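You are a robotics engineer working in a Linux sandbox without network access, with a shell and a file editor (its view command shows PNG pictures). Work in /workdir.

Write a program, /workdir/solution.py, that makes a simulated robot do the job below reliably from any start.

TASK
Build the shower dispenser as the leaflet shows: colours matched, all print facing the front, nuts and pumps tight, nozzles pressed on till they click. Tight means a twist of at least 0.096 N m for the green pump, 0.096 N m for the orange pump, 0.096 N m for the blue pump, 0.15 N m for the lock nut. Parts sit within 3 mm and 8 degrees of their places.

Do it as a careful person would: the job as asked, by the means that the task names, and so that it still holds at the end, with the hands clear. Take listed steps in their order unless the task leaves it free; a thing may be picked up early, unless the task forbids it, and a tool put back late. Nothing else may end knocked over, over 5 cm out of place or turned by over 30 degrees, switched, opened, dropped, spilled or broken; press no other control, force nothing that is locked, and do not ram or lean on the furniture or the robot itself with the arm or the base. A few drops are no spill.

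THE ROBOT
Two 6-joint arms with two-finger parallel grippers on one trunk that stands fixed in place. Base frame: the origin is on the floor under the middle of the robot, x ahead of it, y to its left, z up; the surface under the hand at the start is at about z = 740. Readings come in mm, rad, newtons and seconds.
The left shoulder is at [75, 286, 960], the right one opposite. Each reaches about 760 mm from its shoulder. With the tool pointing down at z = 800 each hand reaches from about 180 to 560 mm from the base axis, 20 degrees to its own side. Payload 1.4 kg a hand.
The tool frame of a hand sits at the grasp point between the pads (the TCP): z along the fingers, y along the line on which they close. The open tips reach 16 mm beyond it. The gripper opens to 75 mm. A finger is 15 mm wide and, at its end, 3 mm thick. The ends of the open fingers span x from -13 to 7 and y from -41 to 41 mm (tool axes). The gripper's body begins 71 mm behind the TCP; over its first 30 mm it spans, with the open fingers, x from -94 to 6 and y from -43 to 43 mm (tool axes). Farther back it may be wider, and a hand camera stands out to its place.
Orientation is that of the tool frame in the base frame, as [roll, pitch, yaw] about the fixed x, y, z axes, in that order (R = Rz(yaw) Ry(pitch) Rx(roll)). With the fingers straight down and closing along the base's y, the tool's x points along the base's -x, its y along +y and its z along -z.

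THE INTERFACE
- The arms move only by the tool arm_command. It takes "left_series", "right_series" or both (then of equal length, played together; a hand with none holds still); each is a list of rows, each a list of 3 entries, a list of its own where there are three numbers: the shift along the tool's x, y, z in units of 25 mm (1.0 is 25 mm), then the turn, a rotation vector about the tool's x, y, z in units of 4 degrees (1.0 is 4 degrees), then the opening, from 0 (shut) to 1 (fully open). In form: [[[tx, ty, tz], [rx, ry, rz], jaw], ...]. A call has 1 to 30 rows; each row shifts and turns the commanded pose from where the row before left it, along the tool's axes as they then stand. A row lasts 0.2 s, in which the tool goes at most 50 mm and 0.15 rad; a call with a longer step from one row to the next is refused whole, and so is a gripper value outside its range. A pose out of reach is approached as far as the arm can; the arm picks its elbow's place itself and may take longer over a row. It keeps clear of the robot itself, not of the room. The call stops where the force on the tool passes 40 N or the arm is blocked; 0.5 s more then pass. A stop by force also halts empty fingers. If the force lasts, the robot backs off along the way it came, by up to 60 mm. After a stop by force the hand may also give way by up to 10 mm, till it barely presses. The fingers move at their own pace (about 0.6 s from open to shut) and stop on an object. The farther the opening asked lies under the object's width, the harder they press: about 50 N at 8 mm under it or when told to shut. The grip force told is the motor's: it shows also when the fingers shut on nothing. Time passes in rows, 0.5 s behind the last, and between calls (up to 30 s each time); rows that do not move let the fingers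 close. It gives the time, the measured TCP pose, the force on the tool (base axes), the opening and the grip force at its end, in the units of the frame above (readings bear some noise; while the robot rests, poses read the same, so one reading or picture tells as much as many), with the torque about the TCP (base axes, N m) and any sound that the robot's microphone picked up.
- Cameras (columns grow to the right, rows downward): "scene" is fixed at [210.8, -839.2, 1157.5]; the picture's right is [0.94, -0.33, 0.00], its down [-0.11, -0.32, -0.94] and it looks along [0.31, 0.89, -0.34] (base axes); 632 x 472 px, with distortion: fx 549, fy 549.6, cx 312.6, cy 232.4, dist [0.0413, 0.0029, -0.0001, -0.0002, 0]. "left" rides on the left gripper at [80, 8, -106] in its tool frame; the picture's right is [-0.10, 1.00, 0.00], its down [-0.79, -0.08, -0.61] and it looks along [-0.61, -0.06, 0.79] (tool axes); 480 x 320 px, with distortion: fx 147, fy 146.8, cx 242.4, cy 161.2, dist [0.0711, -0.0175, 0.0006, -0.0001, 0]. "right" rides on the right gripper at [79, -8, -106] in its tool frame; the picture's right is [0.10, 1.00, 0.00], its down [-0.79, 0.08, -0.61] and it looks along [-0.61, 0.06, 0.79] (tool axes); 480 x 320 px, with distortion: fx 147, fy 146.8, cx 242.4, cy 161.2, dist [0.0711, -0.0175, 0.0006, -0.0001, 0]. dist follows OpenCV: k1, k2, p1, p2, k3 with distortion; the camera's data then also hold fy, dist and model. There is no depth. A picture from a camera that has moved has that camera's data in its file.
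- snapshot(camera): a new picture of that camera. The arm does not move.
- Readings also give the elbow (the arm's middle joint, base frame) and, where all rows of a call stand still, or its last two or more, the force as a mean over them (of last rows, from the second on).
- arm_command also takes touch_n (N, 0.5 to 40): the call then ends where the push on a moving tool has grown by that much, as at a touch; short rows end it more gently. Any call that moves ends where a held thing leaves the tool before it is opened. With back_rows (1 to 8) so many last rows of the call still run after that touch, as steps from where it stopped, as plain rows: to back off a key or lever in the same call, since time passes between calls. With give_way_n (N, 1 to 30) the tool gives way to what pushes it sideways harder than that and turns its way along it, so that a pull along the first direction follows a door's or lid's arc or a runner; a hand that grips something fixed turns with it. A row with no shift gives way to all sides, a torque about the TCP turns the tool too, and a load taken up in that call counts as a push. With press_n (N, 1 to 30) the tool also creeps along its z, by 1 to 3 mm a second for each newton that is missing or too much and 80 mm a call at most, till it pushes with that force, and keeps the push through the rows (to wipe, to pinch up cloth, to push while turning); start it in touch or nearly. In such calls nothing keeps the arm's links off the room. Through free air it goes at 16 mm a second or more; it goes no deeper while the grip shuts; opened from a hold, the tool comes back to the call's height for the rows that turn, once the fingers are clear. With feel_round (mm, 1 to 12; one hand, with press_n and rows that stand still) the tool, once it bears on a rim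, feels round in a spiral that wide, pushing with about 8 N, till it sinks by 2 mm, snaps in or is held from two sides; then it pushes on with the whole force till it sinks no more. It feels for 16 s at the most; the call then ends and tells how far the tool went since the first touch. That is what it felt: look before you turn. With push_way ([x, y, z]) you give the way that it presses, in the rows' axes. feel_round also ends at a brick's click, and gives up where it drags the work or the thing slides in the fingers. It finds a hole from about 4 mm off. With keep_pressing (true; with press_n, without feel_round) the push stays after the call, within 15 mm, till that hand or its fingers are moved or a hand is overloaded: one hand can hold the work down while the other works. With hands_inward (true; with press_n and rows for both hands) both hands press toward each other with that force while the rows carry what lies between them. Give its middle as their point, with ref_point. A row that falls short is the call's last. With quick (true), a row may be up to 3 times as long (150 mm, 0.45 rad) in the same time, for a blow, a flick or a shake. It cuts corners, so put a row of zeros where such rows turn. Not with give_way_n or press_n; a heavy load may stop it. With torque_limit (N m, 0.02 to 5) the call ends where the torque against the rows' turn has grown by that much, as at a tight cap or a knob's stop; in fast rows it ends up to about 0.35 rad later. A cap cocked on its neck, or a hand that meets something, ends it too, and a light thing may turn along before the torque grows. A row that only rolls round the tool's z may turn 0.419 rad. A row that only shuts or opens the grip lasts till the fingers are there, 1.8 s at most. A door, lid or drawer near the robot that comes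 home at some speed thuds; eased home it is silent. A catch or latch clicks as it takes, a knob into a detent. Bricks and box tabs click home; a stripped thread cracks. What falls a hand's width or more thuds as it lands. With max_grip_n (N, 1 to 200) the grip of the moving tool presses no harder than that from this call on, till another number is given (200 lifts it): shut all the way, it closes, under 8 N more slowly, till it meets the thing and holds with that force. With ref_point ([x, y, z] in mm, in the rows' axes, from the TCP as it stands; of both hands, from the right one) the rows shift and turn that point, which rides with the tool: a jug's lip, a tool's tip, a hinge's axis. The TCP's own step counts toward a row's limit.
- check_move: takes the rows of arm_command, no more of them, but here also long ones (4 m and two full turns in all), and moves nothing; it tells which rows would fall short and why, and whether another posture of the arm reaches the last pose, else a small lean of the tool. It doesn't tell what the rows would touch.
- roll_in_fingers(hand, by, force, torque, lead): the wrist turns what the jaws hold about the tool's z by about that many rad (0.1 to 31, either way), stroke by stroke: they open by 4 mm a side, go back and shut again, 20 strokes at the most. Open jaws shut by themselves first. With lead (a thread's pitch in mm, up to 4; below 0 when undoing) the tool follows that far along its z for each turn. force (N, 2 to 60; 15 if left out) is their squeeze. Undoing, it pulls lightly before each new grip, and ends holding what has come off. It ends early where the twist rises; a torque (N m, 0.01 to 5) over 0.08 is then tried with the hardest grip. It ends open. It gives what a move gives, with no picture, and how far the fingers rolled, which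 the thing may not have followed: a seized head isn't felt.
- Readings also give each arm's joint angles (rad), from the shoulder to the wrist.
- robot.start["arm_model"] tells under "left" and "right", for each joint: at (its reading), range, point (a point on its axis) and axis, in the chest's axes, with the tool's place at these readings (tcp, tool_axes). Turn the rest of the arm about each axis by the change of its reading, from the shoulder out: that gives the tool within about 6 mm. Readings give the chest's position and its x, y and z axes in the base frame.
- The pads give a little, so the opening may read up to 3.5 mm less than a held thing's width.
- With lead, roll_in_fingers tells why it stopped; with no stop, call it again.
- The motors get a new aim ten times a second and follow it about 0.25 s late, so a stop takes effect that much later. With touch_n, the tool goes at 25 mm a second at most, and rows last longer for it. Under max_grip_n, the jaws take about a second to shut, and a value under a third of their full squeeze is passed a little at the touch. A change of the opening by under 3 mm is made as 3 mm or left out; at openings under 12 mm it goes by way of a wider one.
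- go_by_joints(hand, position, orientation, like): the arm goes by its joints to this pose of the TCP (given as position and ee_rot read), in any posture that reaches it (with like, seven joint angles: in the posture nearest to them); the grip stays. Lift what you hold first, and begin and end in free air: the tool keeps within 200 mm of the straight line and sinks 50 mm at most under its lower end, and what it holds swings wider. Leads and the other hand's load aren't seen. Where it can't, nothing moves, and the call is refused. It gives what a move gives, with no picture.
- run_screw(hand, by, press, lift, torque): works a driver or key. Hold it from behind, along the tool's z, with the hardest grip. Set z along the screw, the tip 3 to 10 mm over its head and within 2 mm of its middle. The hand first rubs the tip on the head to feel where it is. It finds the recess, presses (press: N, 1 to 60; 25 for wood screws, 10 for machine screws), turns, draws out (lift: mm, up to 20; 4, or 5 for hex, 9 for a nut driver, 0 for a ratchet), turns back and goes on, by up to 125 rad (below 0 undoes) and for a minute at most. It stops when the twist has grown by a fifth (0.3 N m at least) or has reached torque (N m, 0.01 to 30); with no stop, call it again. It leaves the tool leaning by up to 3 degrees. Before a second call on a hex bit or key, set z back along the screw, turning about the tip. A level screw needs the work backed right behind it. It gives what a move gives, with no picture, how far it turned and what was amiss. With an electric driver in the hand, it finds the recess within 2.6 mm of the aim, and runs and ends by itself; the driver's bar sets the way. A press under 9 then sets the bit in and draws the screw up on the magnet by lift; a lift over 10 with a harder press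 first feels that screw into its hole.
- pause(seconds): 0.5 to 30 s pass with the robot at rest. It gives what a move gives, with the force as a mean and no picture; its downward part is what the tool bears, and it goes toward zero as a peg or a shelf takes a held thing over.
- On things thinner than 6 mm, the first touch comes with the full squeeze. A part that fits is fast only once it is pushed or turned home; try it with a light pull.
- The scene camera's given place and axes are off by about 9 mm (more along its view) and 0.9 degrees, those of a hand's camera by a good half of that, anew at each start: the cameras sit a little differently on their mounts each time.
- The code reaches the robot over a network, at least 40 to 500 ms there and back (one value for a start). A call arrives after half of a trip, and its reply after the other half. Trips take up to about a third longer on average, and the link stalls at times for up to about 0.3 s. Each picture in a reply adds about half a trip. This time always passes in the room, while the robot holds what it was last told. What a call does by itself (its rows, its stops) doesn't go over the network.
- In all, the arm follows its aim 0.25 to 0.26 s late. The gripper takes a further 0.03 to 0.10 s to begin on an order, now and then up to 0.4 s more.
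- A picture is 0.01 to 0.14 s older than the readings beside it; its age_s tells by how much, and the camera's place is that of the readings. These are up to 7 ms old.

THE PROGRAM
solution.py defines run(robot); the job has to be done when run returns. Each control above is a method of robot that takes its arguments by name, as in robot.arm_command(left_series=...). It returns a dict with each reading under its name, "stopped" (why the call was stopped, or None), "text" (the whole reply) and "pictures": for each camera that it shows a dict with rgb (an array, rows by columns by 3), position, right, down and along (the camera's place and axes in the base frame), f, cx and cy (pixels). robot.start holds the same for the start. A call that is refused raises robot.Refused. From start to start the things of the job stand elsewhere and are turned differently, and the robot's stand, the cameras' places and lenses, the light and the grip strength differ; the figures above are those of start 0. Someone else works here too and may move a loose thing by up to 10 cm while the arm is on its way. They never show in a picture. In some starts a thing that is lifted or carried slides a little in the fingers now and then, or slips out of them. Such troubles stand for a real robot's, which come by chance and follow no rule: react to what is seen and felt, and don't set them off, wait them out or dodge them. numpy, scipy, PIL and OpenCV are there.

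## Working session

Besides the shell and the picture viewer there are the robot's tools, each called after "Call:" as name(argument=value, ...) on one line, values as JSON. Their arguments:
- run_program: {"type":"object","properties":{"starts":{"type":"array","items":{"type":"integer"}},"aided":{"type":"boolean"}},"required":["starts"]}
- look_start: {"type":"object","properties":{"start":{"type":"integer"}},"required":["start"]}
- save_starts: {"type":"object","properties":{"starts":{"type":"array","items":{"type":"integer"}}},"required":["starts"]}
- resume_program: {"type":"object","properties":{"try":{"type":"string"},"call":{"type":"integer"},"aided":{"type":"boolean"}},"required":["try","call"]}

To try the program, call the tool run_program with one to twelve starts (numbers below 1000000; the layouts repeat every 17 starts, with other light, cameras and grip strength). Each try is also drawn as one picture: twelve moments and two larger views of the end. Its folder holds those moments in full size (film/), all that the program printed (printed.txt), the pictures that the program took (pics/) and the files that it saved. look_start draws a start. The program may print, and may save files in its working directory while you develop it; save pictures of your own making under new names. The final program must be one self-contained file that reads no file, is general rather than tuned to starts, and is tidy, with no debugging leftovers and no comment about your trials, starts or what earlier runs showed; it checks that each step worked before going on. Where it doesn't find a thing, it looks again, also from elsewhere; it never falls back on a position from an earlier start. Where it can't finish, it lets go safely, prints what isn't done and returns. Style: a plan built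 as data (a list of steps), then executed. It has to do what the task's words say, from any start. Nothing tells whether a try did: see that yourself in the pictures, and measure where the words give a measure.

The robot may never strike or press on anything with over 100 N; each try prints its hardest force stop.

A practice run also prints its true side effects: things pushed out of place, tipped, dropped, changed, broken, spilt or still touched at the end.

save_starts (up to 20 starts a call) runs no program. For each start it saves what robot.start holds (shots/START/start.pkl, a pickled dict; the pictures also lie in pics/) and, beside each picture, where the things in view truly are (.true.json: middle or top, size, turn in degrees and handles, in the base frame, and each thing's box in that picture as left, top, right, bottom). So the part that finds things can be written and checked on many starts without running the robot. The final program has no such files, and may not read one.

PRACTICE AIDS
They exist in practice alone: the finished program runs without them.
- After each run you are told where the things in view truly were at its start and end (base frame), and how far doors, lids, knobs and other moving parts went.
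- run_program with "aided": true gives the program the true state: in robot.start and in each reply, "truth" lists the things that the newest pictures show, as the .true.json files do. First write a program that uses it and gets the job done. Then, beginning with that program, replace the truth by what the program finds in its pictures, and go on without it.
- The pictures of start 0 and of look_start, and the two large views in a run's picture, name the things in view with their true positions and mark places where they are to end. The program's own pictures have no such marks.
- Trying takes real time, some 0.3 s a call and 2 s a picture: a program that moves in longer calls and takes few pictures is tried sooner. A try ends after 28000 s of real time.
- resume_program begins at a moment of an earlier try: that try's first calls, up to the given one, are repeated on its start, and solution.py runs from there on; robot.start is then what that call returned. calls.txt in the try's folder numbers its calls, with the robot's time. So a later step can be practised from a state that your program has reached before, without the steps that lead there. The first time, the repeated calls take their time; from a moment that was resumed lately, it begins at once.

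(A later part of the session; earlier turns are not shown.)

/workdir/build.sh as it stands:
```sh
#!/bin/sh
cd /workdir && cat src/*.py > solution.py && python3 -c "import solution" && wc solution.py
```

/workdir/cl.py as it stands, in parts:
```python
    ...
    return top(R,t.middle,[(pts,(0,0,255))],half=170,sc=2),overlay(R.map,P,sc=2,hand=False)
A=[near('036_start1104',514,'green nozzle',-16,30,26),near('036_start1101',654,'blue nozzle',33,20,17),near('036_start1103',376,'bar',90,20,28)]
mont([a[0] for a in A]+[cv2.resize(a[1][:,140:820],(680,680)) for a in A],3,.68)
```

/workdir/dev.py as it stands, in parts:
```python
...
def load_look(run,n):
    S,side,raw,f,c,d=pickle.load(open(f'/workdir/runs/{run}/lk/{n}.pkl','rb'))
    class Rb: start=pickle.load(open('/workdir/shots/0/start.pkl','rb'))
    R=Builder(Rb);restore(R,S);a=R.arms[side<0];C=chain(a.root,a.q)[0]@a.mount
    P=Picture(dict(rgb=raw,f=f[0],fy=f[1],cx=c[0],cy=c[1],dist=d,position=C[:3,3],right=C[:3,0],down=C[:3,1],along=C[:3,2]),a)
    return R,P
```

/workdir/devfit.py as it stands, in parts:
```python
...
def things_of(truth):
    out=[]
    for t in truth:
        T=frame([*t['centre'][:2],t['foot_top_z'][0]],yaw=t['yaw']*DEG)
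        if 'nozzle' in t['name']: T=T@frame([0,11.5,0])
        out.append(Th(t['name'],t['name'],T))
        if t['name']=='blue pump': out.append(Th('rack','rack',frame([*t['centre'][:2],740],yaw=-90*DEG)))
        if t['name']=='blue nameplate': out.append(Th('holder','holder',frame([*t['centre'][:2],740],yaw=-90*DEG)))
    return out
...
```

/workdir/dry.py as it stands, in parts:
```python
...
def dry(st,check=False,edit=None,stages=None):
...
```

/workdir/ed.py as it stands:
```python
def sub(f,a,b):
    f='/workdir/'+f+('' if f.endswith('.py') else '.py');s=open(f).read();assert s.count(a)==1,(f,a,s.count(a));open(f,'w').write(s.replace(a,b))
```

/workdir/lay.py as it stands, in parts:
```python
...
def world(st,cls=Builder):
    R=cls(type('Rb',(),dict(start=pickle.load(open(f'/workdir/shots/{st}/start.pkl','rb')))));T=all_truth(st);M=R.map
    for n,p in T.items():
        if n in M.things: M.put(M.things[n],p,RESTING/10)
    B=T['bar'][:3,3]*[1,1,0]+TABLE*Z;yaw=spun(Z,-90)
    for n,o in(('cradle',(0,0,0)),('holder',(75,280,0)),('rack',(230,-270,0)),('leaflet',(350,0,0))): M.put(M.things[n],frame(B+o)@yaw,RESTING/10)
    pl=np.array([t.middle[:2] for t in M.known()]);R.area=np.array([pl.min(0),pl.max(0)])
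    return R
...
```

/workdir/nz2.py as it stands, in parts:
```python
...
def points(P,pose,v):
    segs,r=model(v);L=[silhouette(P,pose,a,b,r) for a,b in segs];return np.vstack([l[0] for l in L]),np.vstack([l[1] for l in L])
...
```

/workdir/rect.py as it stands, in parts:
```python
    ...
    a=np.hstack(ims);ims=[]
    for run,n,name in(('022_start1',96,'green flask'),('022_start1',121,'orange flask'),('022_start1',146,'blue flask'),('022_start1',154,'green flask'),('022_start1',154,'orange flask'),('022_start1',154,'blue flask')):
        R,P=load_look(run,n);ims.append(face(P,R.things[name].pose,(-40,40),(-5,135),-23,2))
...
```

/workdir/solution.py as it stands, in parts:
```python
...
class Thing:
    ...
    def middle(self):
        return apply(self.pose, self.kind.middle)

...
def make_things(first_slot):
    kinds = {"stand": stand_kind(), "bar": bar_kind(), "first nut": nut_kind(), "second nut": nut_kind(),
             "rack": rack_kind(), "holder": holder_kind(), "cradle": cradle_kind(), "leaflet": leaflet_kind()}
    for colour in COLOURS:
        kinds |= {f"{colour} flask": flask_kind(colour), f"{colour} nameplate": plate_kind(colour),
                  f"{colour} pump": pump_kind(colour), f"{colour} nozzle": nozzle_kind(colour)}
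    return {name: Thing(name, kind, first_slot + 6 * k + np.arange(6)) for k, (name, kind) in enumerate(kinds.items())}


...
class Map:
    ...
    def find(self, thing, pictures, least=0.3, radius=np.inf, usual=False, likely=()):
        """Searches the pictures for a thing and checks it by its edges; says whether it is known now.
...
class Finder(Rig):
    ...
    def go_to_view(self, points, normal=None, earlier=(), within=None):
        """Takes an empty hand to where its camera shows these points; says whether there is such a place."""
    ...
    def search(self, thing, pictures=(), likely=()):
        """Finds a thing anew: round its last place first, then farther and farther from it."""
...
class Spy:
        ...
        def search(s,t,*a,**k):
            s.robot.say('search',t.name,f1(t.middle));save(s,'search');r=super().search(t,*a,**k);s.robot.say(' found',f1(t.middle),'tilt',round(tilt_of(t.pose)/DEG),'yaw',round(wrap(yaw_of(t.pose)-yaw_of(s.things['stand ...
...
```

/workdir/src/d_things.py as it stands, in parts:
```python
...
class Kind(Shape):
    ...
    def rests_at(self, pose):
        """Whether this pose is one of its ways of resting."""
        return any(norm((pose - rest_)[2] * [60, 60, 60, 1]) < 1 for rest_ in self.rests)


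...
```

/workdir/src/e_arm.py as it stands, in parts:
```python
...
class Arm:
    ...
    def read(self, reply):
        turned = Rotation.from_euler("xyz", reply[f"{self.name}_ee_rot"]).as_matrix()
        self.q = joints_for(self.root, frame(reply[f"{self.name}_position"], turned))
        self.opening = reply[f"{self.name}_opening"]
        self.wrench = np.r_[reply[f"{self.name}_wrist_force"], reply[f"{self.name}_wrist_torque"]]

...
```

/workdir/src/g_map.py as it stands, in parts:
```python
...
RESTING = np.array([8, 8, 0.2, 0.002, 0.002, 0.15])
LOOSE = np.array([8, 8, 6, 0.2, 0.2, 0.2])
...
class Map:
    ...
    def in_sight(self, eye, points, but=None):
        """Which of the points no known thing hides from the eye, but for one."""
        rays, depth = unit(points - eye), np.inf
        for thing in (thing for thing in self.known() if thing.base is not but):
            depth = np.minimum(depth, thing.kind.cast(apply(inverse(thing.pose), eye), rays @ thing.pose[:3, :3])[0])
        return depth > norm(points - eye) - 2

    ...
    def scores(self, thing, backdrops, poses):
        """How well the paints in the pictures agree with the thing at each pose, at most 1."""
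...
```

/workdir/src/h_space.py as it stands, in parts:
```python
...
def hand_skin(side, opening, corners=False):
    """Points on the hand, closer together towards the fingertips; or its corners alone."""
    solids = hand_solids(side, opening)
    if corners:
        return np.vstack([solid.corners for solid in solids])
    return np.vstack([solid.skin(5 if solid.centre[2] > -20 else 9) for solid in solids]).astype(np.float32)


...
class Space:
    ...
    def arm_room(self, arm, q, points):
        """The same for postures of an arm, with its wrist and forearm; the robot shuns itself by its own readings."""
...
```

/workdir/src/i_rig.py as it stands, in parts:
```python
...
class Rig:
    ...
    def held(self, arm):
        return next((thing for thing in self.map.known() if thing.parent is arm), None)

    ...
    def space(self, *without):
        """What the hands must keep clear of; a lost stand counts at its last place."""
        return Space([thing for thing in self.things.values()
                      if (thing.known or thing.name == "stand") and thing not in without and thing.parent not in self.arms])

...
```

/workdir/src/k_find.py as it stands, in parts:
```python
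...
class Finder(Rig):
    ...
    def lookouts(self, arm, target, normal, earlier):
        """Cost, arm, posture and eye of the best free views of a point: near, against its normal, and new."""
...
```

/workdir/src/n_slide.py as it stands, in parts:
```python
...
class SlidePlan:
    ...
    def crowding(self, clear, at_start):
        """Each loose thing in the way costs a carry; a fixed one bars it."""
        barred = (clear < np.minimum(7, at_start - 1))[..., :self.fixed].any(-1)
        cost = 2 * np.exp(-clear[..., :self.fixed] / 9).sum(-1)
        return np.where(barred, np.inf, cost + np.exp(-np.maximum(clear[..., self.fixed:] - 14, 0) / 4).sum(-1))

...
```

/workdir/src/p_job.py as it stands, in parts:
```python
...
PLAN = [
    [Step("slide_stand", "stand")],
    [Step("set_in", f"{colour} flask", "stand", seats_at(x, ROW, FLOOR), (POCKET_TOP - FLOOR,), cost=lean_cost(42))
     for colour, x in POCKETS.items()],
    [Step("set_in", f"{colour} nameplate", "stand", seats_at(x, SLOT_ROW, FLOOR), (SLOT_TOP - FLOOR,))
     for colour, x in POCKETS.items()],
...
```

```bash
cd /workdir; cat > e29b.py <<'E'
from ed import sub
sub('src/j_carry','''        self.costs[row, columns] += crowding(self.space.arm_room(arm, q, hand_skin(arm.side, round(width + 2 * gap))))
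''','''        room = self.space.arm_room(arm, q, hand_skin(arm.side, round(width + 2 * gap)))
        self.costs[row, columns] += crowding(room, is_taking=row <= self.parks)
''')
sub('src/j_carry','''def crowding(room):
    """The cost of having no more room than this."""
    return np.select([room >= 10, room >= 6, room >= 3, room >= 1], [0, 0.2, 0.8, 3], np.inf)''','''def crowding(room, is_taking):
    """The cost of having no more room than this; a hand that comes to take a thing has nothing to guide it."""
    return np.select([room >= 10, room >= 6, room >= 3, room >= 1], [0, 0.2, 0.8, 7 if is_taking else 3], np.inf)''')
E
python3 e29b.py; grep -n "crowding(" src/*.py | cut -c1-120; cat dry.py; (timeout 500 python3 dry.py "[2,7,11]" 7 c > d1.txt 2>&1 &); timeout 500 python3 dry.py "[4,10,14]" 7 c 2>&1 | tail -20 | cut -c1-200; sleep 10; tail -20 d1.txt | cut -c1-200
```

```text
src/j_carry.py:20:def crowding(room, is_taking):
src/j_carry.py:112:        self.costs[row, columns] += crowding(room, is_taking=row <= self.parks)
src/n_slide.py:52:            usable = np.isfinite(site_cost(sites) + self.crowding(at_site, np.inf))
src/n_slide.py:56:            for k in np.argsort(effort + self.crowding(turning, self.at_start))[:25]:
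src/n_slide.py:59:                costs = effort[k] + norm(sites - turned) / 300 + site_cost(sites) + self.crowding(clea
src/n_slide.py:71:    def crowding(self, clear, at_start):
# kinematic dry run of the whole job on the true layouts
from lay import *
class Dry(Builder):
    t=0;looks=0;log=None;hits=None;width=0
    def call(s,c,**a): s.t+=.75;return None
    def look(s,arm,*w): s.t+=.4;s.looks+=1;s.fits={t:1 for t in s.things.values()};return True
    def follow(s,arm,path,lead):
        path=np.array(path);n=len(path);s.t+=.75+.2*n
        if leeway(path).min()<0: s.log.append(f'LIMIT{leeway(path).min():.2f}')
        if s.check:
            pts=s.skin(arm)[::3];qs=np.vstack([arm.q,path]);qs=np.vstack([qs[1:],(qs[1:]+qs[:-1])/2]);W=apply(arm.tool_at(qs),pts).reshape(-1,3);nh=len(hand_skin(arm.side,30))//3
            hand=np.tile(np.arange(len(pts))<nh-30,len(qs))
            for th in s.map.known():
                if th.parent is arm: continue
                m=(norm(W-th.middle)<th.kind.radius)&(hand|s.moving)
                if m.any() and (d:=depth_in(th.kind,apply(inverse(th.pose),W[m])))>.3: s.log.append(f'HIT {short(th)} {d:.0f}')
        arm.q=arm.aim=path[-1]
    moving=False;check=False
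    def drive(s,*a,**k): s.moving=True;super().drive(*a,**k);s.moving=False
    def ease(s,arm,pose,*a,**k):
        if pose[2,3]<arm.pose[2,3]-1 and (l:=s.held(arm)) and hasattr(s,'floor'): pose=shifted(pose,Z*max(0,s.floor-(pose@l.local)[2,3]))
        super().ease(arm,pose,*a,**k)
    def insert(s,t,h,seat,d,play): s.floor=(h.pose@seat)[2,3];super().insert(t,h,seat,d,play)
    def slot_in(s,t,h,seat,d): s.floor=(h.pose@seat)[2,3];super().slot_in(t,h,seat,d)
    def is_caught(s,t,h,p): s.t+=9;return True
    def settle(s,arm,pose,*a,**k): s.ease(arm,pose,*a,**k)
    def relax(s,arm): s.t+=1.1
    def grip(s,arm,o,n=200): arm.jaw=o/75;arm.opening=o if o else s.width;s.t+=1.2
    def close_on(s,t,arm,g):
        s.width=g.width;s.floor=TABLE;T=t.pose@g.pose;s.log.append(f"{short(t)}:{arm.name[0].upper()}{round(np.arccos(-T[2,2])/DEG)}")
        arm.opening=min(g.width+16,75);return super().close_on(t,arm,g)
    def set_down(s,t,p): s.log.append('park');s.floor=p[2,3];super().set_down(t,p)
    def slide_along(s,st,pl): s.ghosts+=list(pose_at(pl[::3]));super().slide_along(st,pl);s.log.append(f'>{f1(st.pose[:2,3].round())}{yaw_of(st.pose)/DEG:.0f}')
    def winding(s,a,w): r=super().winding(a,w);s.log.append(f'w{r.arm.name[0].upper()}{r.pitch}/{r.arc:.0f}');s.turned=0;s.width=w;r.arm.opening=w+16;return r
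    def stroke(s,axis,th,w,back,arc):
        s.turned+=arc;s.t+=2.4+.2*(back+arc)/22;w.arm.opening=th.width;w.arm.q=w.arm.aim=w.arm.joints_for(grasps_round(axis,th.width,[w.heading-arc],w.pitch)[0]);return s.turned>360*th.turns
    def press(s,a): s.t+=3;s.log.append(f'soft{pressing(a,a.q)[1]:.1f}');s.np=getattr(s,'np',0)+1;return s.np!=1
    def search(s,t,*a,**k): t.known=True
def dry(st,check=False,edit=None,stages=None):
    R=world(st,Dry);R.log=[];R.ghosts=[];R.check=check;t0=time.time()
    for a in R.arms: a.q=a.aim=a.resting
    R.astray=False
    for t in R.things.values(): t.votes[0]=2
    if edit: edit(R)
    im0=R
    left=R.carry_out(PLAN[:stages]);R.withdraw()
    print(st,f'{R.t:.0f}s {R.looks}pics cpu{time.time()-t0:.0f}',*R.log,'LEFT' if left else '',*[s.part for s in left[:1]],flush=True);return R
if __name__=='__main__':
    sts=eval(sys.argv[1]);stages=int(sys.argv[2]);ims=[]
    for st in sts:
        R=dry(st,len(sys.argv)>3,stages=stages);ims.append(draw(R,R.ghosts))
    mont(ims,4,labels=list(sts))
    ~~~~~~~~~~~~^^^^^^^^^^^^^^
  File "/workdir/src/p_job.py", line 123, in attempt
    getattr(self, step.action)(step)
    ~~~~~~~~~~~~~~~~~~~~~~~~~~^^^^^^
  File "/workdir/src/p_job.py", line 93, in screw_on
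    entry = shifted(self.bring(step), step.entry * Z)
                    ~~~~~~~~~~^^^^^^
  File "/workdir/src/p_job.py", line 76, in bring
    self.check_work(thing.parent, thing)
    ~~~~~~~~~~~~~~~^^^^^^^^^^^^^^^^^^^^^
  File "/workdir/src/m_fit.py", line 48, in check_work
    if not self.look_at_work(arm, *wanted):
           ~~~~~~~~~~~~~~~~~^^^^^^^^^^^^^^
  File "/workdir/src/m_fit.py", line 43, in look_at_work
    self.map.follow_tip(self.picture, load)
    ~~~~~~~~~~~~~~~~~~~^^^^^^^^^^^^^^^^^^^^
  File "/workdir/src/g_map.py", line 304, in follow_tip
    pixels = picture.pixels(apply(pump.parent.pose @ poses, probes.reshape(-1, 3)))
             ^^^^^^^^^^^^^^
AttributeError: 'NoneType' object has no attribute 'pixels'
    ~~~~~~~~~~~~^^^^^^^^^^^^^^
  File "/workdir/src/p_job.py", line 123, in attempt
    getattr(self, step.action)(step)
    ~~~~~~~~~~~~~~~~~~~~~~~~~~^^^^^^
  File "/workdir/src/p_job.py", line 93, in screw_on
    entry = shifted(self.bring(step), step.entry * Z)
                    ~~~~~~~~~~^^^^^^
  File "/workdir/src/p_job.py", line 76, in bring
    self.check_work(thing.parent, thing)
    ~~~~~~~~~~~~~~~^^^^^^^^^^^^^^^^^^^^^
  File "/workdir/src/m_fit.py", line 48, in check_work
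    if not self.look_at_work(arm, *wanted):
           ~~~~~~~~~~~~~~~~~^^^^^^^^^^^^^^
  File "/workdir/src/m_fit.py", line 43, in look_at_work
    self.map.follow_tip(self.picture, load)
    ~~~~~~~~~~~~~~~~~~~^^^^^^^^^^^^^^^^^^^^
  File "/workdir/src/g_map.py", line 304, in follow_tip
    pixels = picture.pixels(apply(pump.parent.pose @ poses, probes.reshape(-1, 3)))
             ^^^^^^^^^^^^^^
AttributeError: 'NoneType' object has no attribute 'pixels'
```

```bash
cd /workdir; sed -i 's/^def dry(st/Map.follow_tip=staticmethod(lambda *a:None)\ndef dry(st/' dry.py; (timeout 550 python3 dry.py "[2,7,11,0,3,5,8,12,15]" 7 c > d1.txt 2>&1 &); timeout 550 python3 dry.py "[4,10,14,1,6,9,13,16]" 7 c 2>&1 | grep -v "did not click" | tail -20 | cut -c1-420; sleep 25; grep -v "did not click" d1.txt | cut -c1-420
```

```text
4 963s 107pics cpu43 bfla:R25 park stand:R10 >[440,-42]-90 gfla:L25 ofla:L25 bfla:R25 gnam:L50 onam:L45 bnam:L45 bar:R20 fnut:R30 wL10/225 snut:R40 wR0/232 gpum:R30 wL10/165 opum:R30 wR10/218 bpum:R30 wR0/232 gnoz:R20 soft4.1 gnoz:L20 soft3.7 onoz:R20 park onoz:R20 soft3.5 bnoz:R20 soft3.3 
10 917s 99pics cpu30 stand:R30 >[426,-42]-90 gfla:L25 ofla:L25 bfla:L35 gnam:L50 onam:L45 bnam:L45 bar:R10 fnut:R30 wL10/218 snut:R10 wR0/225 gpum:R30 wL10/210 opum:R30 wR10/218 bpum:R30 wR0/232 gnoz:R20 soft3.8 gnoz:L20 soft3.6 onoz:R10 soft3.3 bnoz:R10 soft3.0 
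14 954s 107pics cpu35 fnut:R10 park gfla:L25 park stand:L10 >[426,42]-90 gfla:L25 ofla:L25 bfla:L25 gnam:L45 onam:L45 bnam:L45 bar:L10 fnut:L20 wL0/225 snut:R10 wR10/218 gpum:R40 wL0/232 opum:R30 wL10/218 bpum:R30 wR10/210 gnoz:L30 soft3.5 gnoz:L20 soft3.3 onoz:R20 soft4.2 bnoz:R20 soft3.5 
1 864s 97pics cpu33 gfla:R25 ofla:R25 bfla:R35 gnam:R45 onam:R45 bnam:R45 bar:R10 fnut:R10 wR0/232 snut:R10 wR0/232 gpum:R30 wR0/225 opum:R30 wR0/232 bpum:R30 wR0/232 gnoz:R10 soft2.8 gnoz:R10 soft2.8 onoz:R20 soft3.0 bnoz:R20 soft2.9 
6 1007s 113pics cpu50 fnut:R10 park stand:R20 >[510,-42]-132 stand:R10 >[440,-42]-90 gfla:L35 park gfla:L25 ofla:L25 bfla:L15 park bfla:R25 gnam:L50 onam:L45 bnam:L45 bar:R20 fnut:R30 wL10/225 snut:R10 wR0/232 gpum:R30 wL10/165 opum:R30 wR10/218 bpum:R30 wR0/232 gnoz:R20 soft4.0 gnoz:L20 soft3.7 onoz:R40 soft4.3 bnoz:R30 soft3.6 
9 958s 107pics cpu38 bnoz:R20 park stand:R30 >[440,70]-90 gfla:L25 ofla:L15 bfla:L25 gnam:L45 onam:L45 bnam:L45 bar:L10 fnut:L20 wL0/232 snut:R20 wR10/202 gpum:R52 wL0/225 opum:R40 wL10/225 bpum:R30 wR20/142 gnoz:R10 park gnoz:L20 soft3.2 gnoz:L20 soft3.3 onoz:R30 soft5.0 bnoz:R30 soft4.3 
13 1029s 117pics cpu51 stand:L20 >[426,-42]-61 stand:R10 >[440,-42]-90 gfla:L25 ofla:L25 bfla:R25 gnam:L20 park gnam:L50 onam:L10 park onam:L45 bnam:L20 park bnam:R45 bar:R20 fnut:R30 wL10/225 snut:R10 wR0/232 gpum:R30 wL10/165 opum:R30 wR10/218 bpum:R30 wR0/232 gnoz:R20 soft4.1 gnoz:L20 soft3.7 onoz:R0 park onoz:R20 soft3.5 bnoz:R30 soft4.5 
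16 937s 103pics cpu37 stand:R10 >[412,-42]-90 gfla:L15 ofla:L35 bfla:L25 gnam:L50 onam:L45 bnam:L45 bar:R10 fnut:L20 wL0/232 snut:R10 wR0/225 gpum:R30 wL10/225 opum:R30 wR10/225 bpum:R30 wR0/232 gnoz:R40 soft5.3 gnoz:L20 soft3.5 onoz:R20 soft3.3 bnoz:R10 park bnoz:R10 soft2.9 
2 980s 109pics cpu46 bfla:R35 park stand:L20 >[510,-14]-38 stand:R20 >[440,-0]-90 gfla:L35 ofla:L35 bfla:R25 gnam:L50 onam:L45 bnam:L45 bar:L20 fnut:L20 wL0/232 snut:R10 wR0/232 gpum:R40 wL10/225 opum:R30 wR20/150 bpum:R30 wR10/225 gnoz:R20 park gnoz:L20 soft3.5 gnoz:L20 soft3.5 onoz:R20 soft4.0 bnoz:R30 soft4.1 
7 1010s 115pics cpu61 gfla:R25 park ofla:L25 park stand:L50 >[449,-140]-90 gfla:R15 ofla:R25 bfla:L15 park bfla:R25 gnam:R50 onam:L45 bnam:R45 bar:R10 fnut:R20 wR10/172 snut:R15 wR0/225 gpum:R30 wR10/225 opum:R30 wR0/225 bpum:R30 wR0/232 gnoz:R50 soft5.5 gnoz:R20 soft3.5 onoz:R10 park onoz:R20 soft3.3 bnoz:R20 soft2.9 
11 985s 115pics cpu49 gfla:L25 park stand:L30 >[412,-84]-90 gfla:L25 ofla:L25 bfla:R35 gnam:L20 park gnam:L50 onam:L10 park onam:L45 bnam:L10 park bnam:R45 bar:R20 fnut:R20 wL10/225 snut:R10 wR0/232 gpum:R30 wR10/225 opum:R30 wR0/225 bpum:R20 wR0/225 gnoz:R40 soft4.0 gnoz:R20 soft3.4 onoz:R30 soft3.4 bnoz:R10 soft2.7 
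0 983s 109pics cpu45 bnoz:R20 park stand:R10 >[510,-28]-128 stand:R10 >[440,-56]-90 gfla:L25 ofla:L35 bfla:L35 gnam:L50 onam:L45 bnam:L45 bar:R10 fnut:R30 wL10/218 snut:R10 wR0/232 gpum:R30 wR20/150 opum:R30 wR10/218 bpum:R30 wR0/232 gnoz:R30 soft4.3 gnoz:L20 soft3.8 onoz:R20 soft3.4 bnoz:R20 park bnoz:R20 soft3.3 
3 995s 113pics cpu48 fnut:R10 park stand:R10 >[510,-98]-138 stand:R10 >[440,-112]-90 gfla:L25 ofla:L15 park ofla:R25 bfla:R25 gnam:L50 onam:L45 bnam:L45 bar:R10 fnut:R20 wR20/150 snut:R10 wR0/232 gpum:R30 wR10/218 opum:R30 wR0/232 bpum:R30 wR0/232 gnoz:R20 soft3.5 gnoz:R20 soft3.5 onoz:R10 park onoz:R20 soft3.3 bnoz:R50 soft4.8 
5 912s 99pics cpu35 stand:L40 >[440,-42]-90 gfla:L25 ofla:L35 bfla:L35 gnam:L50 onam:L45 bnam:L45 bar:R20 fnut:R30 wL10/225 snut:R40 wR0/232 gpum:R30 wL10/165 opum:R30 wR10/218 bpum:R30 wR0/232 gnoz:R40 soft4.5 gnoz:L20 soft3.7 onoz:R20 soft3.6 bnoz:R20 soft3.3 
8 1025s 117pics cpu53 fnut:R10 park bnoz:R10 park stand:L20 >[552,56]-25 stand:L20 >[482,14]-90 gfla:L60 park gfla:L25 ofla:L25 bfla:L42 gnam:L50 onam:L45 bnam:L45 bar:L30 fnut:L20 wL10/210 snut:R20 wR10/172 gpum:R52 wL20/158 opum:R40 wR30/112 bpum:R40 wR20/135 gnoz:R10 park gnoz:L20 soft3.7 gnoz:L20 soft3.7 onoz:R30 soft5.2 bnoz:R20 soft4.0 
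```

```bash
cd /workdir; grep -v "did not click" d1.txt | tail -2 | cut -c1-330; ./build.sh; python3 - <<'E'
import ast,re,collections
s=open('solution.py').read();t=ast.parse(s)
cnt=collections.Counter(re.findall(r'[A-Za-z_]\w*',s))
print('once:',[n for n in {x.name for x in ast.walk(t) if isinstance(x,(ast.FunctionDef,ast.ClassDef))}|{x.id for x in ast.walk(t) if isinstance(x,ast.Name) and isinstance(x.ctx,ast.Store)}|{x.attr for x in ast.walk(t) if isinstance(x,ast.Attribute) and isinstance(x.ctx,ast.Store)}|{x.arg for x in ast.walk(t) if isinstance(x,ast.arg)} if cnt[n]==1])
L=s.split('\n');print([(i+1,len(l)) for i,l in enumerate(L) if len(l)>132]);print(sum(len(l)>120 for l in L))
print([l.strip()[:80] for l in L if re.search(r'open\(|print\(|pickle|truth|trial|start \d',l)])
E
cat src/b_shape.py src/c_kin.py src/e_arm.py | head -300
```

```text
8 1025s 117pics cpu53 fnut:R10 park bnoz:R10 park stand:L20 >[552,56]-25 stand:L20 >[482,14]-90 gfla:L60 park gfla:L25 ofla:L25 bfla:L42 gnam:L50 onam:L45 bnam:L45 bar:L30 fnut:L20 wL10/210 snut:R20 wR10/172 gpum:R52 wL20/158 opum:R40 wR30/112 bpum:R40 wR20/135 gnoz:R10 park gnoz:L20 soft3.7 gnoz:L20 soft3.7 onoz:R30 soft5.2 bno
12 966s 101pics cpu32 stand:L50 >[546,-55]-90 stand:R20 >[482,-42]-90 gfla:L25 ofla:L35 bfla:L42 gnam:L50 onam:L45 bnam:L45 bar:R30 fnut:R40 wL20/150 snut:R20 wR10/218 gpum:R40 wL30/142 opum:R40 wR20/135 bpum:R40 wR10/188 gnoz:R30 soft5.2 gnoz:L20 soft4.3 onoz:R40 soft4.8 bnoz:R20 soft3.8 
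  2582  16629 137277 solution.py
once: ['run', 'RIM']
[(1193, 134), (1745, 147), (1795, 135), (1796, 147)]
39
['"""One arm: its readings, and the errors that lie between them and the truth."""', 'trials = self.errors + 1e-5 * np.eye(self.errors.size).reshape(-1, *self.errors.', 'return lever(-pose[:3, 3]) @ step_between(pose, place(q, trials)).T / 1e-5', 'up, swivel, trials = unit(load.parent.pose[2, :3] * [1, 0, 1]), load.kind.swivel', 'if not trials or trials[0][0] < 0.9 - doubt:', 'trials.append((quality - doubt, load.local if doubt else local, spread))', '_, load.local, spread = max(trials, key=lambda trial: trial[0])', 'guesses, trials = self.guesses(thing, backdrops, radius, usual, likely), [(0, se', 'trials.append((quality + score - (self.oddness(thing) if doubt is None else doub', 'self.recall(trials[0][1])', 'self.recall(max(trials, key=lambda trial: trial[0])[1])', 'trials = []', 'trials.append((fits.sum(), self.remember()))', 'self.recall(max(trials, key=lambda trial: trial[0])[1])', 'def footprint(thing):', 'self.fixed, self.prints = len(fixed), [footprint(thing) for thing in fixed + loo', 'print(f"{step.part}, attempt {failures}: {trouble}")', 'print("Not done: " + ", ".join(step.part for step in left) if left else "The dis']


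# ---------------------------------------------------------------- shapes

class Solid:
    """The convex hull of some points, in one paint; only drawn ones have edges to look for."""

    def __init__(self, points, paint, drawn=True):
        hull = ConvexHull(points)
        self.paint, self.drawn = paint, drawn
        self.corners = hull.points[hull.vertices]
        self.planes = np.unique(hull.equations.round(5), axis=0)
        self.centre = (hull.min_bound + hull.max_bound) / 2
        self.radius = norm(self.corners - self.centre).max()
        self.triangles = hull.points[hull.simplices]
        normals = hull.equations[:, :3]
        self.edges = np.array([
            [*hull.points[np.delete(hull.simplices[face], k)], normals[face], normals[other]]
            for face, others in enumerate(hull.neighbors) for k, other in enumerate(others)
            if face < other and normals[face] @ normals[other] < 0.9999])

    def skin(self, spacing):
        """Points all over the surface, about this far apart."""
        points = [self.corners]
        for a, b, c in self.triangles:
            count = int(max(norm(b - a), norm(c - a)) / spacing * 1.5) + 2
            shares = grid(*[np.linspace(0, 1, count)] * 2)
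            points.append(a + shares[shares.sum(1) < 1.001] @ [b - a, c - a])
        points = np.vstack(points)
        return points[np.unique((points / spacing).round(), axis=0, return_index=True)[1]]


def outline(width, depth, rounding, count=16):
    """Corners of a rectangle with rounded corners."""
    angles = (np.arange(count) + 0.5) * 2 * np.pi / count
    round_ = np.c_[np.cos(angles), np.sin(angles)]
    return np.sign(round_) * [width / 2 - rounding, depth / 2 - rounding] + 1.01 * rounding * round_


def block(paint, x, y, z, width, depth, rounding=0.0, bevel=(0, 0), drawn=True):
    """An upright prism from z[0] to z[1]; bevel rounds its foot and its top."""
    points = []
    for height, sign, size in zip(z, (1, -1), bevel):
        for inset, rise in ((size, 0), (0.3 * size, 0.3 * size), (0, size)):
            edge = outline(width - 2 * inset, depth - 2 * inset, max(rounding - inset, 0))
            points += [[x + a, y + b, height + sign * rise] for a, b in edge]
    return Solid(np.unique(points, axis=0), paint, drawn)


def rod(paint, x, y, z, diameter, bevel=(0, 0), drawn=True):
    return block(paint, x, y, z, diameter, diameter, diameter / 2, bevel, drawn)


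def tube(paint, start, end, diameter):
    """A rod between two points that lie in the plane x = 0."""
    ring = outline(diameter, diameter, diameter / 2, 12) @ [X, np.cross(X, unit(np.subtract(end, start)))]
    return Solid(np.vstack([start + ring, end + ring]), paint)


def drum(paint, z, diameter):
    """A coarse rod, for marks."""
    return Solid([[x, y, height] for x, y in outline(diameter, diameter, diameter / 2, 8) for height in z], paint)


def loop(points, z):
    """A closed line on an upward face, in the form of a solid's edges."""
    points = np.c_[points, np.full(len(points), z)]
    return np.array([[a, b, Z, Z] for a, b in zip(points, np.roll(points, 1, 0))])


def rim(x, y, z, diameter):
    return loop(outline(diameter, diameter, diameter / 2) + [x, y], z)


def subdivide(start, end, counts):
    """So many points evenly along each line, with the number of the line that each lies on."""
    line = np.repeat(np.arange(len(start)), counts)
    shares = (np.arange(len(line)) - (np.cumsum(counts) - counts)[line] + 0.5) / counts[line]
    return start[line] + (end - start)[line] * shares[:, None], line


class Shape:
    """Convex solids, with the rims of holes in them and ridges, which show as bright lines."""
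    EDGE, RIM, RIDGE = range(3)

    def __init__(self, solids, rims=(), ridges=()):
        self.solids = solids
        self.corners = np.vstack([solid.corners for solid in solids])
        self.middle = (self.corners.min(0) + self.corners.max(0)) / 2
        self.radius = norm(self.corners - self.middle).max()
        self.centres = np.array([solid.centre for solid in solids])
        self.radii = np.array([solid.radius for solid in solids])
        self.paints = np.array([PAINTS.index(solid.paint) for solid in solids])
        groups = [solid.edges for solid in solids if solid.drawn], rims, ridges
        self.edges = np.vstack([np.zeros((0, 4, 3)), *itertools.chain(*groups)])
        self.styles = np.repeat(np.arange(3), [sum(map(len, group)) for group in groups])

    def cast(self, origin, rays):
        """Distance along each unit ray to this shape, and the paint that it meets."""
        depth, paint = np.full(len(rays), np.inf), np.zeros(len(rays), int)
        to_centre = self.centres - origin
        reach = np.sqrt(np.maximum((to_centre ** 2).sum(1) - self.radii ** 2, 0))
        near = rays @ to_centre.T >= np.where(reach > 0, reach, -np.inf)
        for k in np.flatnonzero(near.any(0)):
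            rows, planes = np.flatnonzero(near[:, k]), self.solids[k].planes
            slope = rays[rows] @ planes[:, :3].T
            slope[slope == 0] = 1e-12
            cross = -(planes[:, :3] @ origin + planes[:, 3]) / slope
            enter = np.where(slope < 0, cross, -np.inf).max(1)
            leave = np.where(slope > 0, cross, np.inf).min(1)
            hit = (enter < leave) & (enter > 0) & (enter < depth[rows])
            depth[rows[hit]], paint[rows[hit]] = enter[hit], self.paints[k]
        return depth, paint

    def lines(self, eye):
        """Ends and style of the lines that may show from the eye: contours, creases, rims and ridges."""
        start, end, first, second = self.edges.transpose(1, 0, 2)
        faces = [((eye - start) * normal).sum(1) > 0 for normal in (first, second)]
        sharp = ((first * second).sum(1) < 0.5) | (self.styles != self.EDGE)
        keep = (faces[0] != faces[1]) | (sharp & faces[0])
        return start[keep], end[keep], self.styles[keep]


class Mark:
    """A box or a drum of one paint, with pairs of probes across its edges."""
    LEVELS = np.array([0.12, 0.35, 0.8])

    def __init__(self, solid, share=1.0, holes=()):
        self.paint, self.centre, self.share = solid.paint, solid.centre, share
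        size = np.sort(np.ptp(solid.corners, axis=0))
        start, end, *faces = solid.edges.transpose(1, 0, 2)
        counts = np.ceil(norm(end - start) / max(size[2] / 8, size[1] / 2)).astype(int)
        self.points, line = subdivide(start, end, counts)
        self.faces, self.lengths = np.array(faces)[:, line], (norm(end - start) / counts)[line]
        outward = unit(self.faces.sum(0)) * min(size[1] / 2, 25)
        for (x, y, z, diameter), way in itertools.product(holes, (X, Y, -X, -Y)):
            self.points = np.vstack([self.points, [x, y, z] + way * diameter / 2])
            self.faces = np.concatenate([self.faces, [[Z], [-Z]]], 1)
            self.lengths, outward = np.r_[self.lengths, diameter * 0.8], np.vstack([outward, -way * 9])
        self.probes = self.points + np.multiply.outer(np.outer([-1, 1], self.LEVELS), outward)


# ---------------------------------------------------------------- kinematics
# Joint angles here are yaw, three pitches, the wrist's bend and its roll, alike for both arms.

SHOULDER, UPPER_ARM, FOREARM, WRIST = 20.0, 264.0, np.array([245.0, 0, 60.0]), 74.0
TCP = np.array([44.0, 0, 166.3])        # from the wrist, in the tool's axes
CAMERA = np.array([88.0, 0, -120])      # the middle of its housing, in the tool's frame
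DOWN = np.diag([-1.0, 1, -1])
LOWEST = np.array([-2.4, -1.53, -1.15, -3.1, -1.53, -2.05])
HIGHEST = np.array([2.4, 2.05, 1.48, -0.04, 1.53, 2.05])
HOME = np.array([0.0, -0.12, 0.22, -0.35, 0, 0])
STIFFNESS = np.array([80.0, 80, 80, 10, 10, 10])     # N m for each rad
FRICTION = np.array([3, 9.5, 8, 5.5, 4.5, 5.5]) / 1000   # rad by which a joint trails its aim


def aimed(position, heading, pitch=0.0, roll=0.0):
    """A tool pose that leans towards a heading; the camera lies behind it, unless rolled. In degrees."""
    return frame(position) @ spun(Z, heading) @ spun(Y, -np.asarray(pitch)) @ spun(Z, roll) @ frame(rotation=DOWN)


def chain(root, q):
    """The tool's pose, and a point on each joint's axis with that axis."""
    yaw = about(Z, q[..., 0])
    upper, fore, wrist = (yaw @ about(Y, q[..., 1:k].sum(-1)) for k in (2, 3, 4))
    bend = wrist @ about(X, q[..., 4])
    tool = bend @ about(Z, q[..., 5]) @ DOWN
    links = [root + 0 * yaw[..., 0], yaw[..., 0] * SHOULDER, upper[..., 2] * UPPER_ARM,
             fore @ FOREARM, wrist[..., 2] * -WRIST, 0 * yaw[..., 0]]
    points = np.cumsum(np.stack(links, -2), -2)
    axes = np.stack([yaw[..., 2], *[yaw[..., 1]] * 3, wrist[..., 0], bend[..., 2]], -2)
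    return frame(points[..., 5, :] + tool @ TCP, tool), points, axes


def joints_for(root, pose):
    """Joint angles that give the tool this pose; out of reach, the elbow's is beyond its range."""
    x, y, z = np.moveaxis(apply(pose, -TCP) - root, -1, 0)
    yaw = np.arctan2(y, x)
    hand = about(Z, -yaw) @ pose[..., :3, :3] @ DOWN
    pitch = np.arctan2(hand[..., 0, 2], hand[..., 2, 2])
    bend = -np.arcsin(np.clip(hand[..., 1, 2], -1, 1))
    roll = np.arctan2(hand[..., 1, 0], hand[..., 1, 1])
    out, up = np.hypot(x, y) - SHOULDER + WRIST * np.sin(pitch), z + WRIST * np.cos(pitch)
    span = np.hypot(out, up)
    corner = (UPPER_ARM ** 2 + span ** 2 - FOREARM @ FOREARM) / (2 * UPPER_ARM * span)
    upper = np.arctan2(out, up) - np.arccos(np.clip(corner, -1, 1))
    fore = np.arctan2(out - UPPER_ARM * np.sin(upper), up - UPPER_ARM * np.cos(upper))
    fore = (fore - np.arctan2(FOREARM[0], FOREARM[2]) + 2) % (2 * np.pi) - 2
    return np.stack([yaw, upper, fore - upper, pitch - fore, bend, roll], -1)


def leeway(q):
    """How far each joint angle stays inside its range."""
    return np.minimum(q - LOWEST, HIGHEST - q)


def weight_torques(root, q):
    """Roughly what the arm's own weight puts on each joint, in N m."""
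    tool, points, axes = chain(root, q)
    middles = (points[..., 1:4, :] + points[..., 2:5, :]) / 2
    centres = [*np.moveaxis(middles, -2, 0), apply(tool, [-36, 0, -120])]
    torques = np.zeros(q.shape)
    for centre, newtons, joints in zip(centres, (13, 10, 4.5, 11), (2, 3, 4, 6)):
        moments = (np.cross(centre[..., None, :] - points, -Z * newtons / 1000) * axes).sum(-1)
        torques[..., :joints] += moments[..., :joints]
    return torques


def load_torques(root, q, wrench, point=None):
    """The joint torques with which the tool exerts a force (N) at a point, and a torque (N m)."""
    tool, points, axes = chain(root, q)
    point = tool[..., :3, 3] if point is None else point
    arms = (point[..., None, :] - points) / 1000
    return ((np.cross(arms, wrench[..., None, :3]) + wrench[..., None, 3:]) * axes).sum(-1)


# ---------------------------------------------------------------- an arm and how it truly lies

SAG = np.array([0, 0.0008, 0.0008, 0.008, 0.003, 0])
ARM_SPREAD = np.array([[0.008, 0.01, 0.01, 0.04, 0.022, 0.042],    # joint offsets
                       [0, 0.0006, 0.0006, 0.003, 0.002, 0],       # sag for each N m
                       [0.0012, 0.0015, 0.002, 0.003, 0.002, 0.002],   # what changes with the posture
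                       [2.5, 3, 3, 0.004, 0.007, 0.002],           # the place of its root
                       [4, 4.5, 4.5, 0.006, 0.006, 0.004]])        # the camera on its mount
WOBBLE = 2
USUAL_ERRORS = np.zeros(ARM_SPREAD.shape)
USUAL_ERRORS[0, 3], USUAL_ERRORS[3, 4] = 0.03, -0.012


def camera_pose(data):
    axes = Rotation.from_matrix(np.c_[data["right"], data["down"], data["along"]]).as_matrix()
    return frame(data["position"], axes)


class Arm:
    """One arm: its readings, and the errors that lie between them and the truth."""

    def __init__(self, name, start, first_slot):
        self.name, self.side = name, 1 if name == "left" else -1
        model, chest = start["arm_model"][name], np.array(start["chest position"])
        self.root = chest + [*model["point"][0][:2], model["point"][1][2]]
        self.read(start)
        self.mount = inverse(chain(self.root, self.q)[0]) @ camera_pose(start["pictures"][name])
        self.errors = USUAL_ERRORS.copy()
        tool, points, axes = chain(self.root, joints_for(self.root, aimed((340, 160 * self.side, 850), 0)))
        self.swing = np.cross(axes, tool[:3, 3] - points)
        self.slot = first_slot + np.arange(ARM_SPREAD.size)
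        self.aim, self.jaw, self.droop = self.q, 1.0, 0.0
        self.resting = HOME + np.eye(6)[0] * 0.8 * self.side
        self.last_look, self.tint = self.q, None

    def read(self, reply):
        turned = Rotation.from_euler("xyz", reply[f"{self.name}_ee_rot"]).as_matrix()
        self.q = joints_for(self.root, frame(reply[f"{self.name}_position"], turned))
        self.opening = reply[f"{self.name}_opening"]
        self.wrench = np.r_[reply[f"{self.name}_wrist_force"], reply[f"{self.name}_wrist_torque"]]

    def footing(self, errors):
        """The joints' offsets turn the hand but hardly shift it in the middle of its range."""
        return nudged(frame(self.root - errors[..., 0, :] @ self.swing), errors[..., 3, :]) @ frame(-self.root)

    def bend(self, q, errors):
        return errors[..., 0, :] + (SAG + errors[..., 1, :]) * weight_torques(self.root, q) + errors[..., WOBBLE, :]

    def tool_at(self, q, errors=None):
        errors = self.errors if errors is None else errors
        return self.footing(errors) @ chain(self.root, q + self.bend(q, errors))[0]

    def camera_at(self, q, errors=None):
        errors = self.errors if errors is None else errors
        return self.tool_at(q, errors) @ nudged(self.mount, errors[..., 4, :])

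    def joints_for(self, pose):
        """The readings at which the tool truly has this pose."""
        bent = joints_for(self.root, inverse(self.footing(self.errors)) @ pose)
        return bent - self.bend(bent - self.errors[0], self.errors)

    def leeway(self, pose):
        """How far each joint stays inside its range at this pose, both by its reading and as it truly stands."""
        return np.minimum(leeway(self.joints_for(pose)), leeway(joints_for(self.root, pose)) + 0.03)

    @property
    def pose(self):
        return self.tool_at(self.q)

    def distance_to(self, q):
        """How far the tool is from where these readings put it."""
        return norm((self.tool_at(q) - self.pose)[:3, 3])

    def effects(self, place, q):
        """How each error shifts and turns the tool or the camera, about the room's origin."""
        trials = self.errors + 1e-5 * np.eye(self.errors.size).reshape(-1, *self.errors.shape)
        pose = place(q)
        return lever(-pose[:3, 3]) @ step_between(pose, place(q, trials)).T / 1e-5
```

```bash
cd /workdir; cat > e29c.py <<'E'
from ed import sub
sub('src/a_base','import contextlib\n','''"""Builds the shower dispenser with two arms and their hand cameras.

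The hands survey the table and keep a map of all things, and of their own errors, which every picture corrects.
PLAN, near the end, lists the steps: slide the stand into reach, set in flasks, nameplates and bar, screw on nuts
and pumps, and click on the nozzles. Each step is checked by sight, feel or sound, and tried again if it failed.
Lengths are in mm and angles in rad, unless degrees are named.
"""
import contextlib
''')
sub('src/k_find','''            for usual, thing in itertools.product((True, False), [things["leaflet"], things["rack"], *flasks, things["holder"], *things.values()]):
''','''            large_first = [things["leaflet"], things["rack"], *flasks, things["holder"], *things.values()]
            for usual, thing in itertools.product((True, False), large_first):
''')
sub('src/k_find','''        choices = [choice for arm in self.arms if not self.held(arm) for choice in self.lookouts(arm, points.mean(0), normal, earlier)]
        choices = (choice for choice in sorted(choices, key=lambda choice: choice[0]) if self.map.in_sight(choice[3], points, within).mean() > 0.7)
        for _, arm, q, _ in itertools.islice(choices, 3):
''','''        empty = [arm for arm in self.arms if not self.held(arm)]
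        choices = [choice for arm in empty for choice in self.lookouts(arm, points.mean(0), normal, earlier)]
        choices.sort(key=lambda choice: choice[0])
        unhidden = (choice for choice in choices if self.map.in_sight(choice[3], points, within).mean() > 0.7)
        for _, arm, q, _ in itertools.islice(unhidden, 3):
''')
sub('src/g_map','''        found = [(pose, self.scores(thing, backdrops, pose[None])[0] + 0.15, (RESTING if thing.kind.rests_at(pose) else LOOSE) / 5, 0)
                 for pose in likely]''','''        found = [(pose, self.scores(thing, backdrops, pose[None])[0] + 0.15,
                  (RESTING if thing.kind.rests_at(pose) else LOOSE) / 5, 0) for pose in likely]''')
E
python3 e29c.py; ./build.sh; cat stub.py | head -40; cat dry2.py | head -20; cat src/f_picture.py | sed -n 1,60p
```

```text
  2592  16727 137846 solution.py
import sys; sys.path.insert(0,'/workdir')
from dev import *
def run(robot):
    n=int(os.getcwd().split('start')[-1])
    if n%3==0: OFFSET.append(n)
    full(robot,maxt=12)
import dry,dev,os,types
from dry import *
class Dry2(Dry):
    def is_caught(s,t,h,p):
        Builder.is_caught(s,t,h,p);return True
T=traced(Dry2)
del T.look,T.grip,T.press,T.stroke
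R=world(5,T);R.log=[];R.ghosts=[]
R.robot=types.SimpleNamespace(say=lambda *a:print(*a) if any(k in str(a[0]) for k in('caught','feel_on','TROUBLE')) else 0,n=0,truth=None,last={},peak=None)
for a in R.arms: a.q=a.aim=a.resting
R.astray=False
for t in R.things.values(): t.votes[0]=2
os.makedirs('/tmp/dr',exist_ok=True);os.chdir('/tmp/dr');MAXT[0]=99
print(R.carry_out(PLAN));R.withdraw();print([a.pose[:3,3].round() for a in R.arms])


# ---------------------------------------------------------------- pictures

HUES = {"table": (0.14, -0.33), "grey": (0.05, -0.13), "wood": (0.31, -0.56),
        "green": (-0.42, -0.54), "orange": (0.56, -0.92), "blue": (-0.33, 0.27)}
COARSE = 3


def hue_of(rgb):
    logs = np.log(cv2.GaussianBlur(rgb.astype(np.float32), (0, 0), 0.6) + 2)
    return logs[..., ::2] - logs[..., 1:2]


def contrast(first, second):
    """Colour weights that rise from one paint to the other, or zeros where the sign is open."""
    if "black" in (first, second):
        return np.full(3, ((first == "black") - (second == "black")) / 3)
    if first == second or not {first, second} & set(COLOURS):
        return np.zeros(3)
    return unit(unit(SHADES[PAINTS.index(second)]) - unit(SHADES[PAINTS.index(first)]))


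CONTRASTS = np.array([[contrast(first, second) for second in PAINTS] for first in PAINTS])


def sample(image, pixels, mode=cv2.INTER_LINEAR, **options):
    count, width = pixels.size // 2, 1024
    flat = np.zeros((count + width - count % width, 2), np.float32)
    flat[:count] = pixels.reshape(-1, 2)
    values = cv2.remap(image, flat.reshape(-1, width, 2), None, mode, **options)
    return values.reshape(-1, *image.shape[2:])[:count].reshape(pixels.shape[:-1] + image.shape[2:])


class Picture:
    """One picture of a hand's camera, with its lens and the arm's posture at that moment."""

    def __init__(self, data, arm):
        self.arm, self.hand = arm, Shape(hand_solids(arm.side, arm.opening)[:-2])
        self.q = joints_for(arm.root, camera_pose(data) @ inverse(arm.mount))
        self.raw = np.asarray(data["rgb"], np.uint8)
        self.size = np.array(self.raw.shape[1::-1])
        self.focal = np.array([data["f"], data.get("fy", data["f"])])
        self.centre = np.array([data["cx"], data["cy"]])
        self.dist = np.asarray(data.get("dist", np.zeros(5)), float)
        self.place()
        if arm.tint is None:
            arm.tint = self.table_tint()
        self.likeness = self.sort_paints(self.raw * arm.tint)

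    def place(self):
        self.pose, self.tool = self.arm.camera_at(self.q), self.arm.tool_at(self.q)

    def table_tint(self):
        """The gains that give the table its usual hue in this camera."""
        pixels = self.pixels(grid(np.arange(220, 600, 6), np.arange(-500, 500, 6), [TABLE]))
        pixels = pixels[self.shows(pixels)]
        hues = sample(hue_of(self.raw), pixels[~self.cast(pixels, [])[2]])
        mode = np.median(hues, 0)
        for radius in (0.12, 0.08, 0.05, 0.05):
```

```bash
cd /workdir; python3 - <<'E' 2>&1 | cut -c1-300
import sys;sys.argv=['x']
from dry import *
R=world(3,Dry);R.log=[];R.ghosts=[];R.astray=False
for a in R.arms: a.q=a.aim=a.resting
t=R.things['green flask'];print(R.go_to_view(t.middle[None],within=t),R.busy.name,R.busy.pose[:3,3].round())
def lose(R): R.map.lose(R.things['second nut'])
dry(14,True,edit=lose,stages=2)
R,P=load_look('036_start1103',255);Ps=[load_look('036_start1103',n)[1] for n in (253,255,257)]
for p in Ps: p.arm=R.arms[0]
t=R.things['blue nameplate'];print(R.map.find(t,Ps,radius=140,likely=[t.pose]),t.middle.round())
E
./build.sh; cp solution.py old/solution_D.py; cp -r src old/src_D; grep -n "large_first" solution.py
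```

```text
True left [567. 170. 825.]
14 158s 28pics cpu18 fnut:R10 park gfla:L25 park stand:L10 >[426,42]-90 gfla:L25 ofla:L25 bfla:L25 
True [297. 149. 759.]
  2592  16727 137846 solution.py
1752:            large_first = [things["leaflet"], things["rack"], *flasks, things["holder"], *things.values()]
1753:            for usual, thing in itertools.product((True, False), large_first):
```

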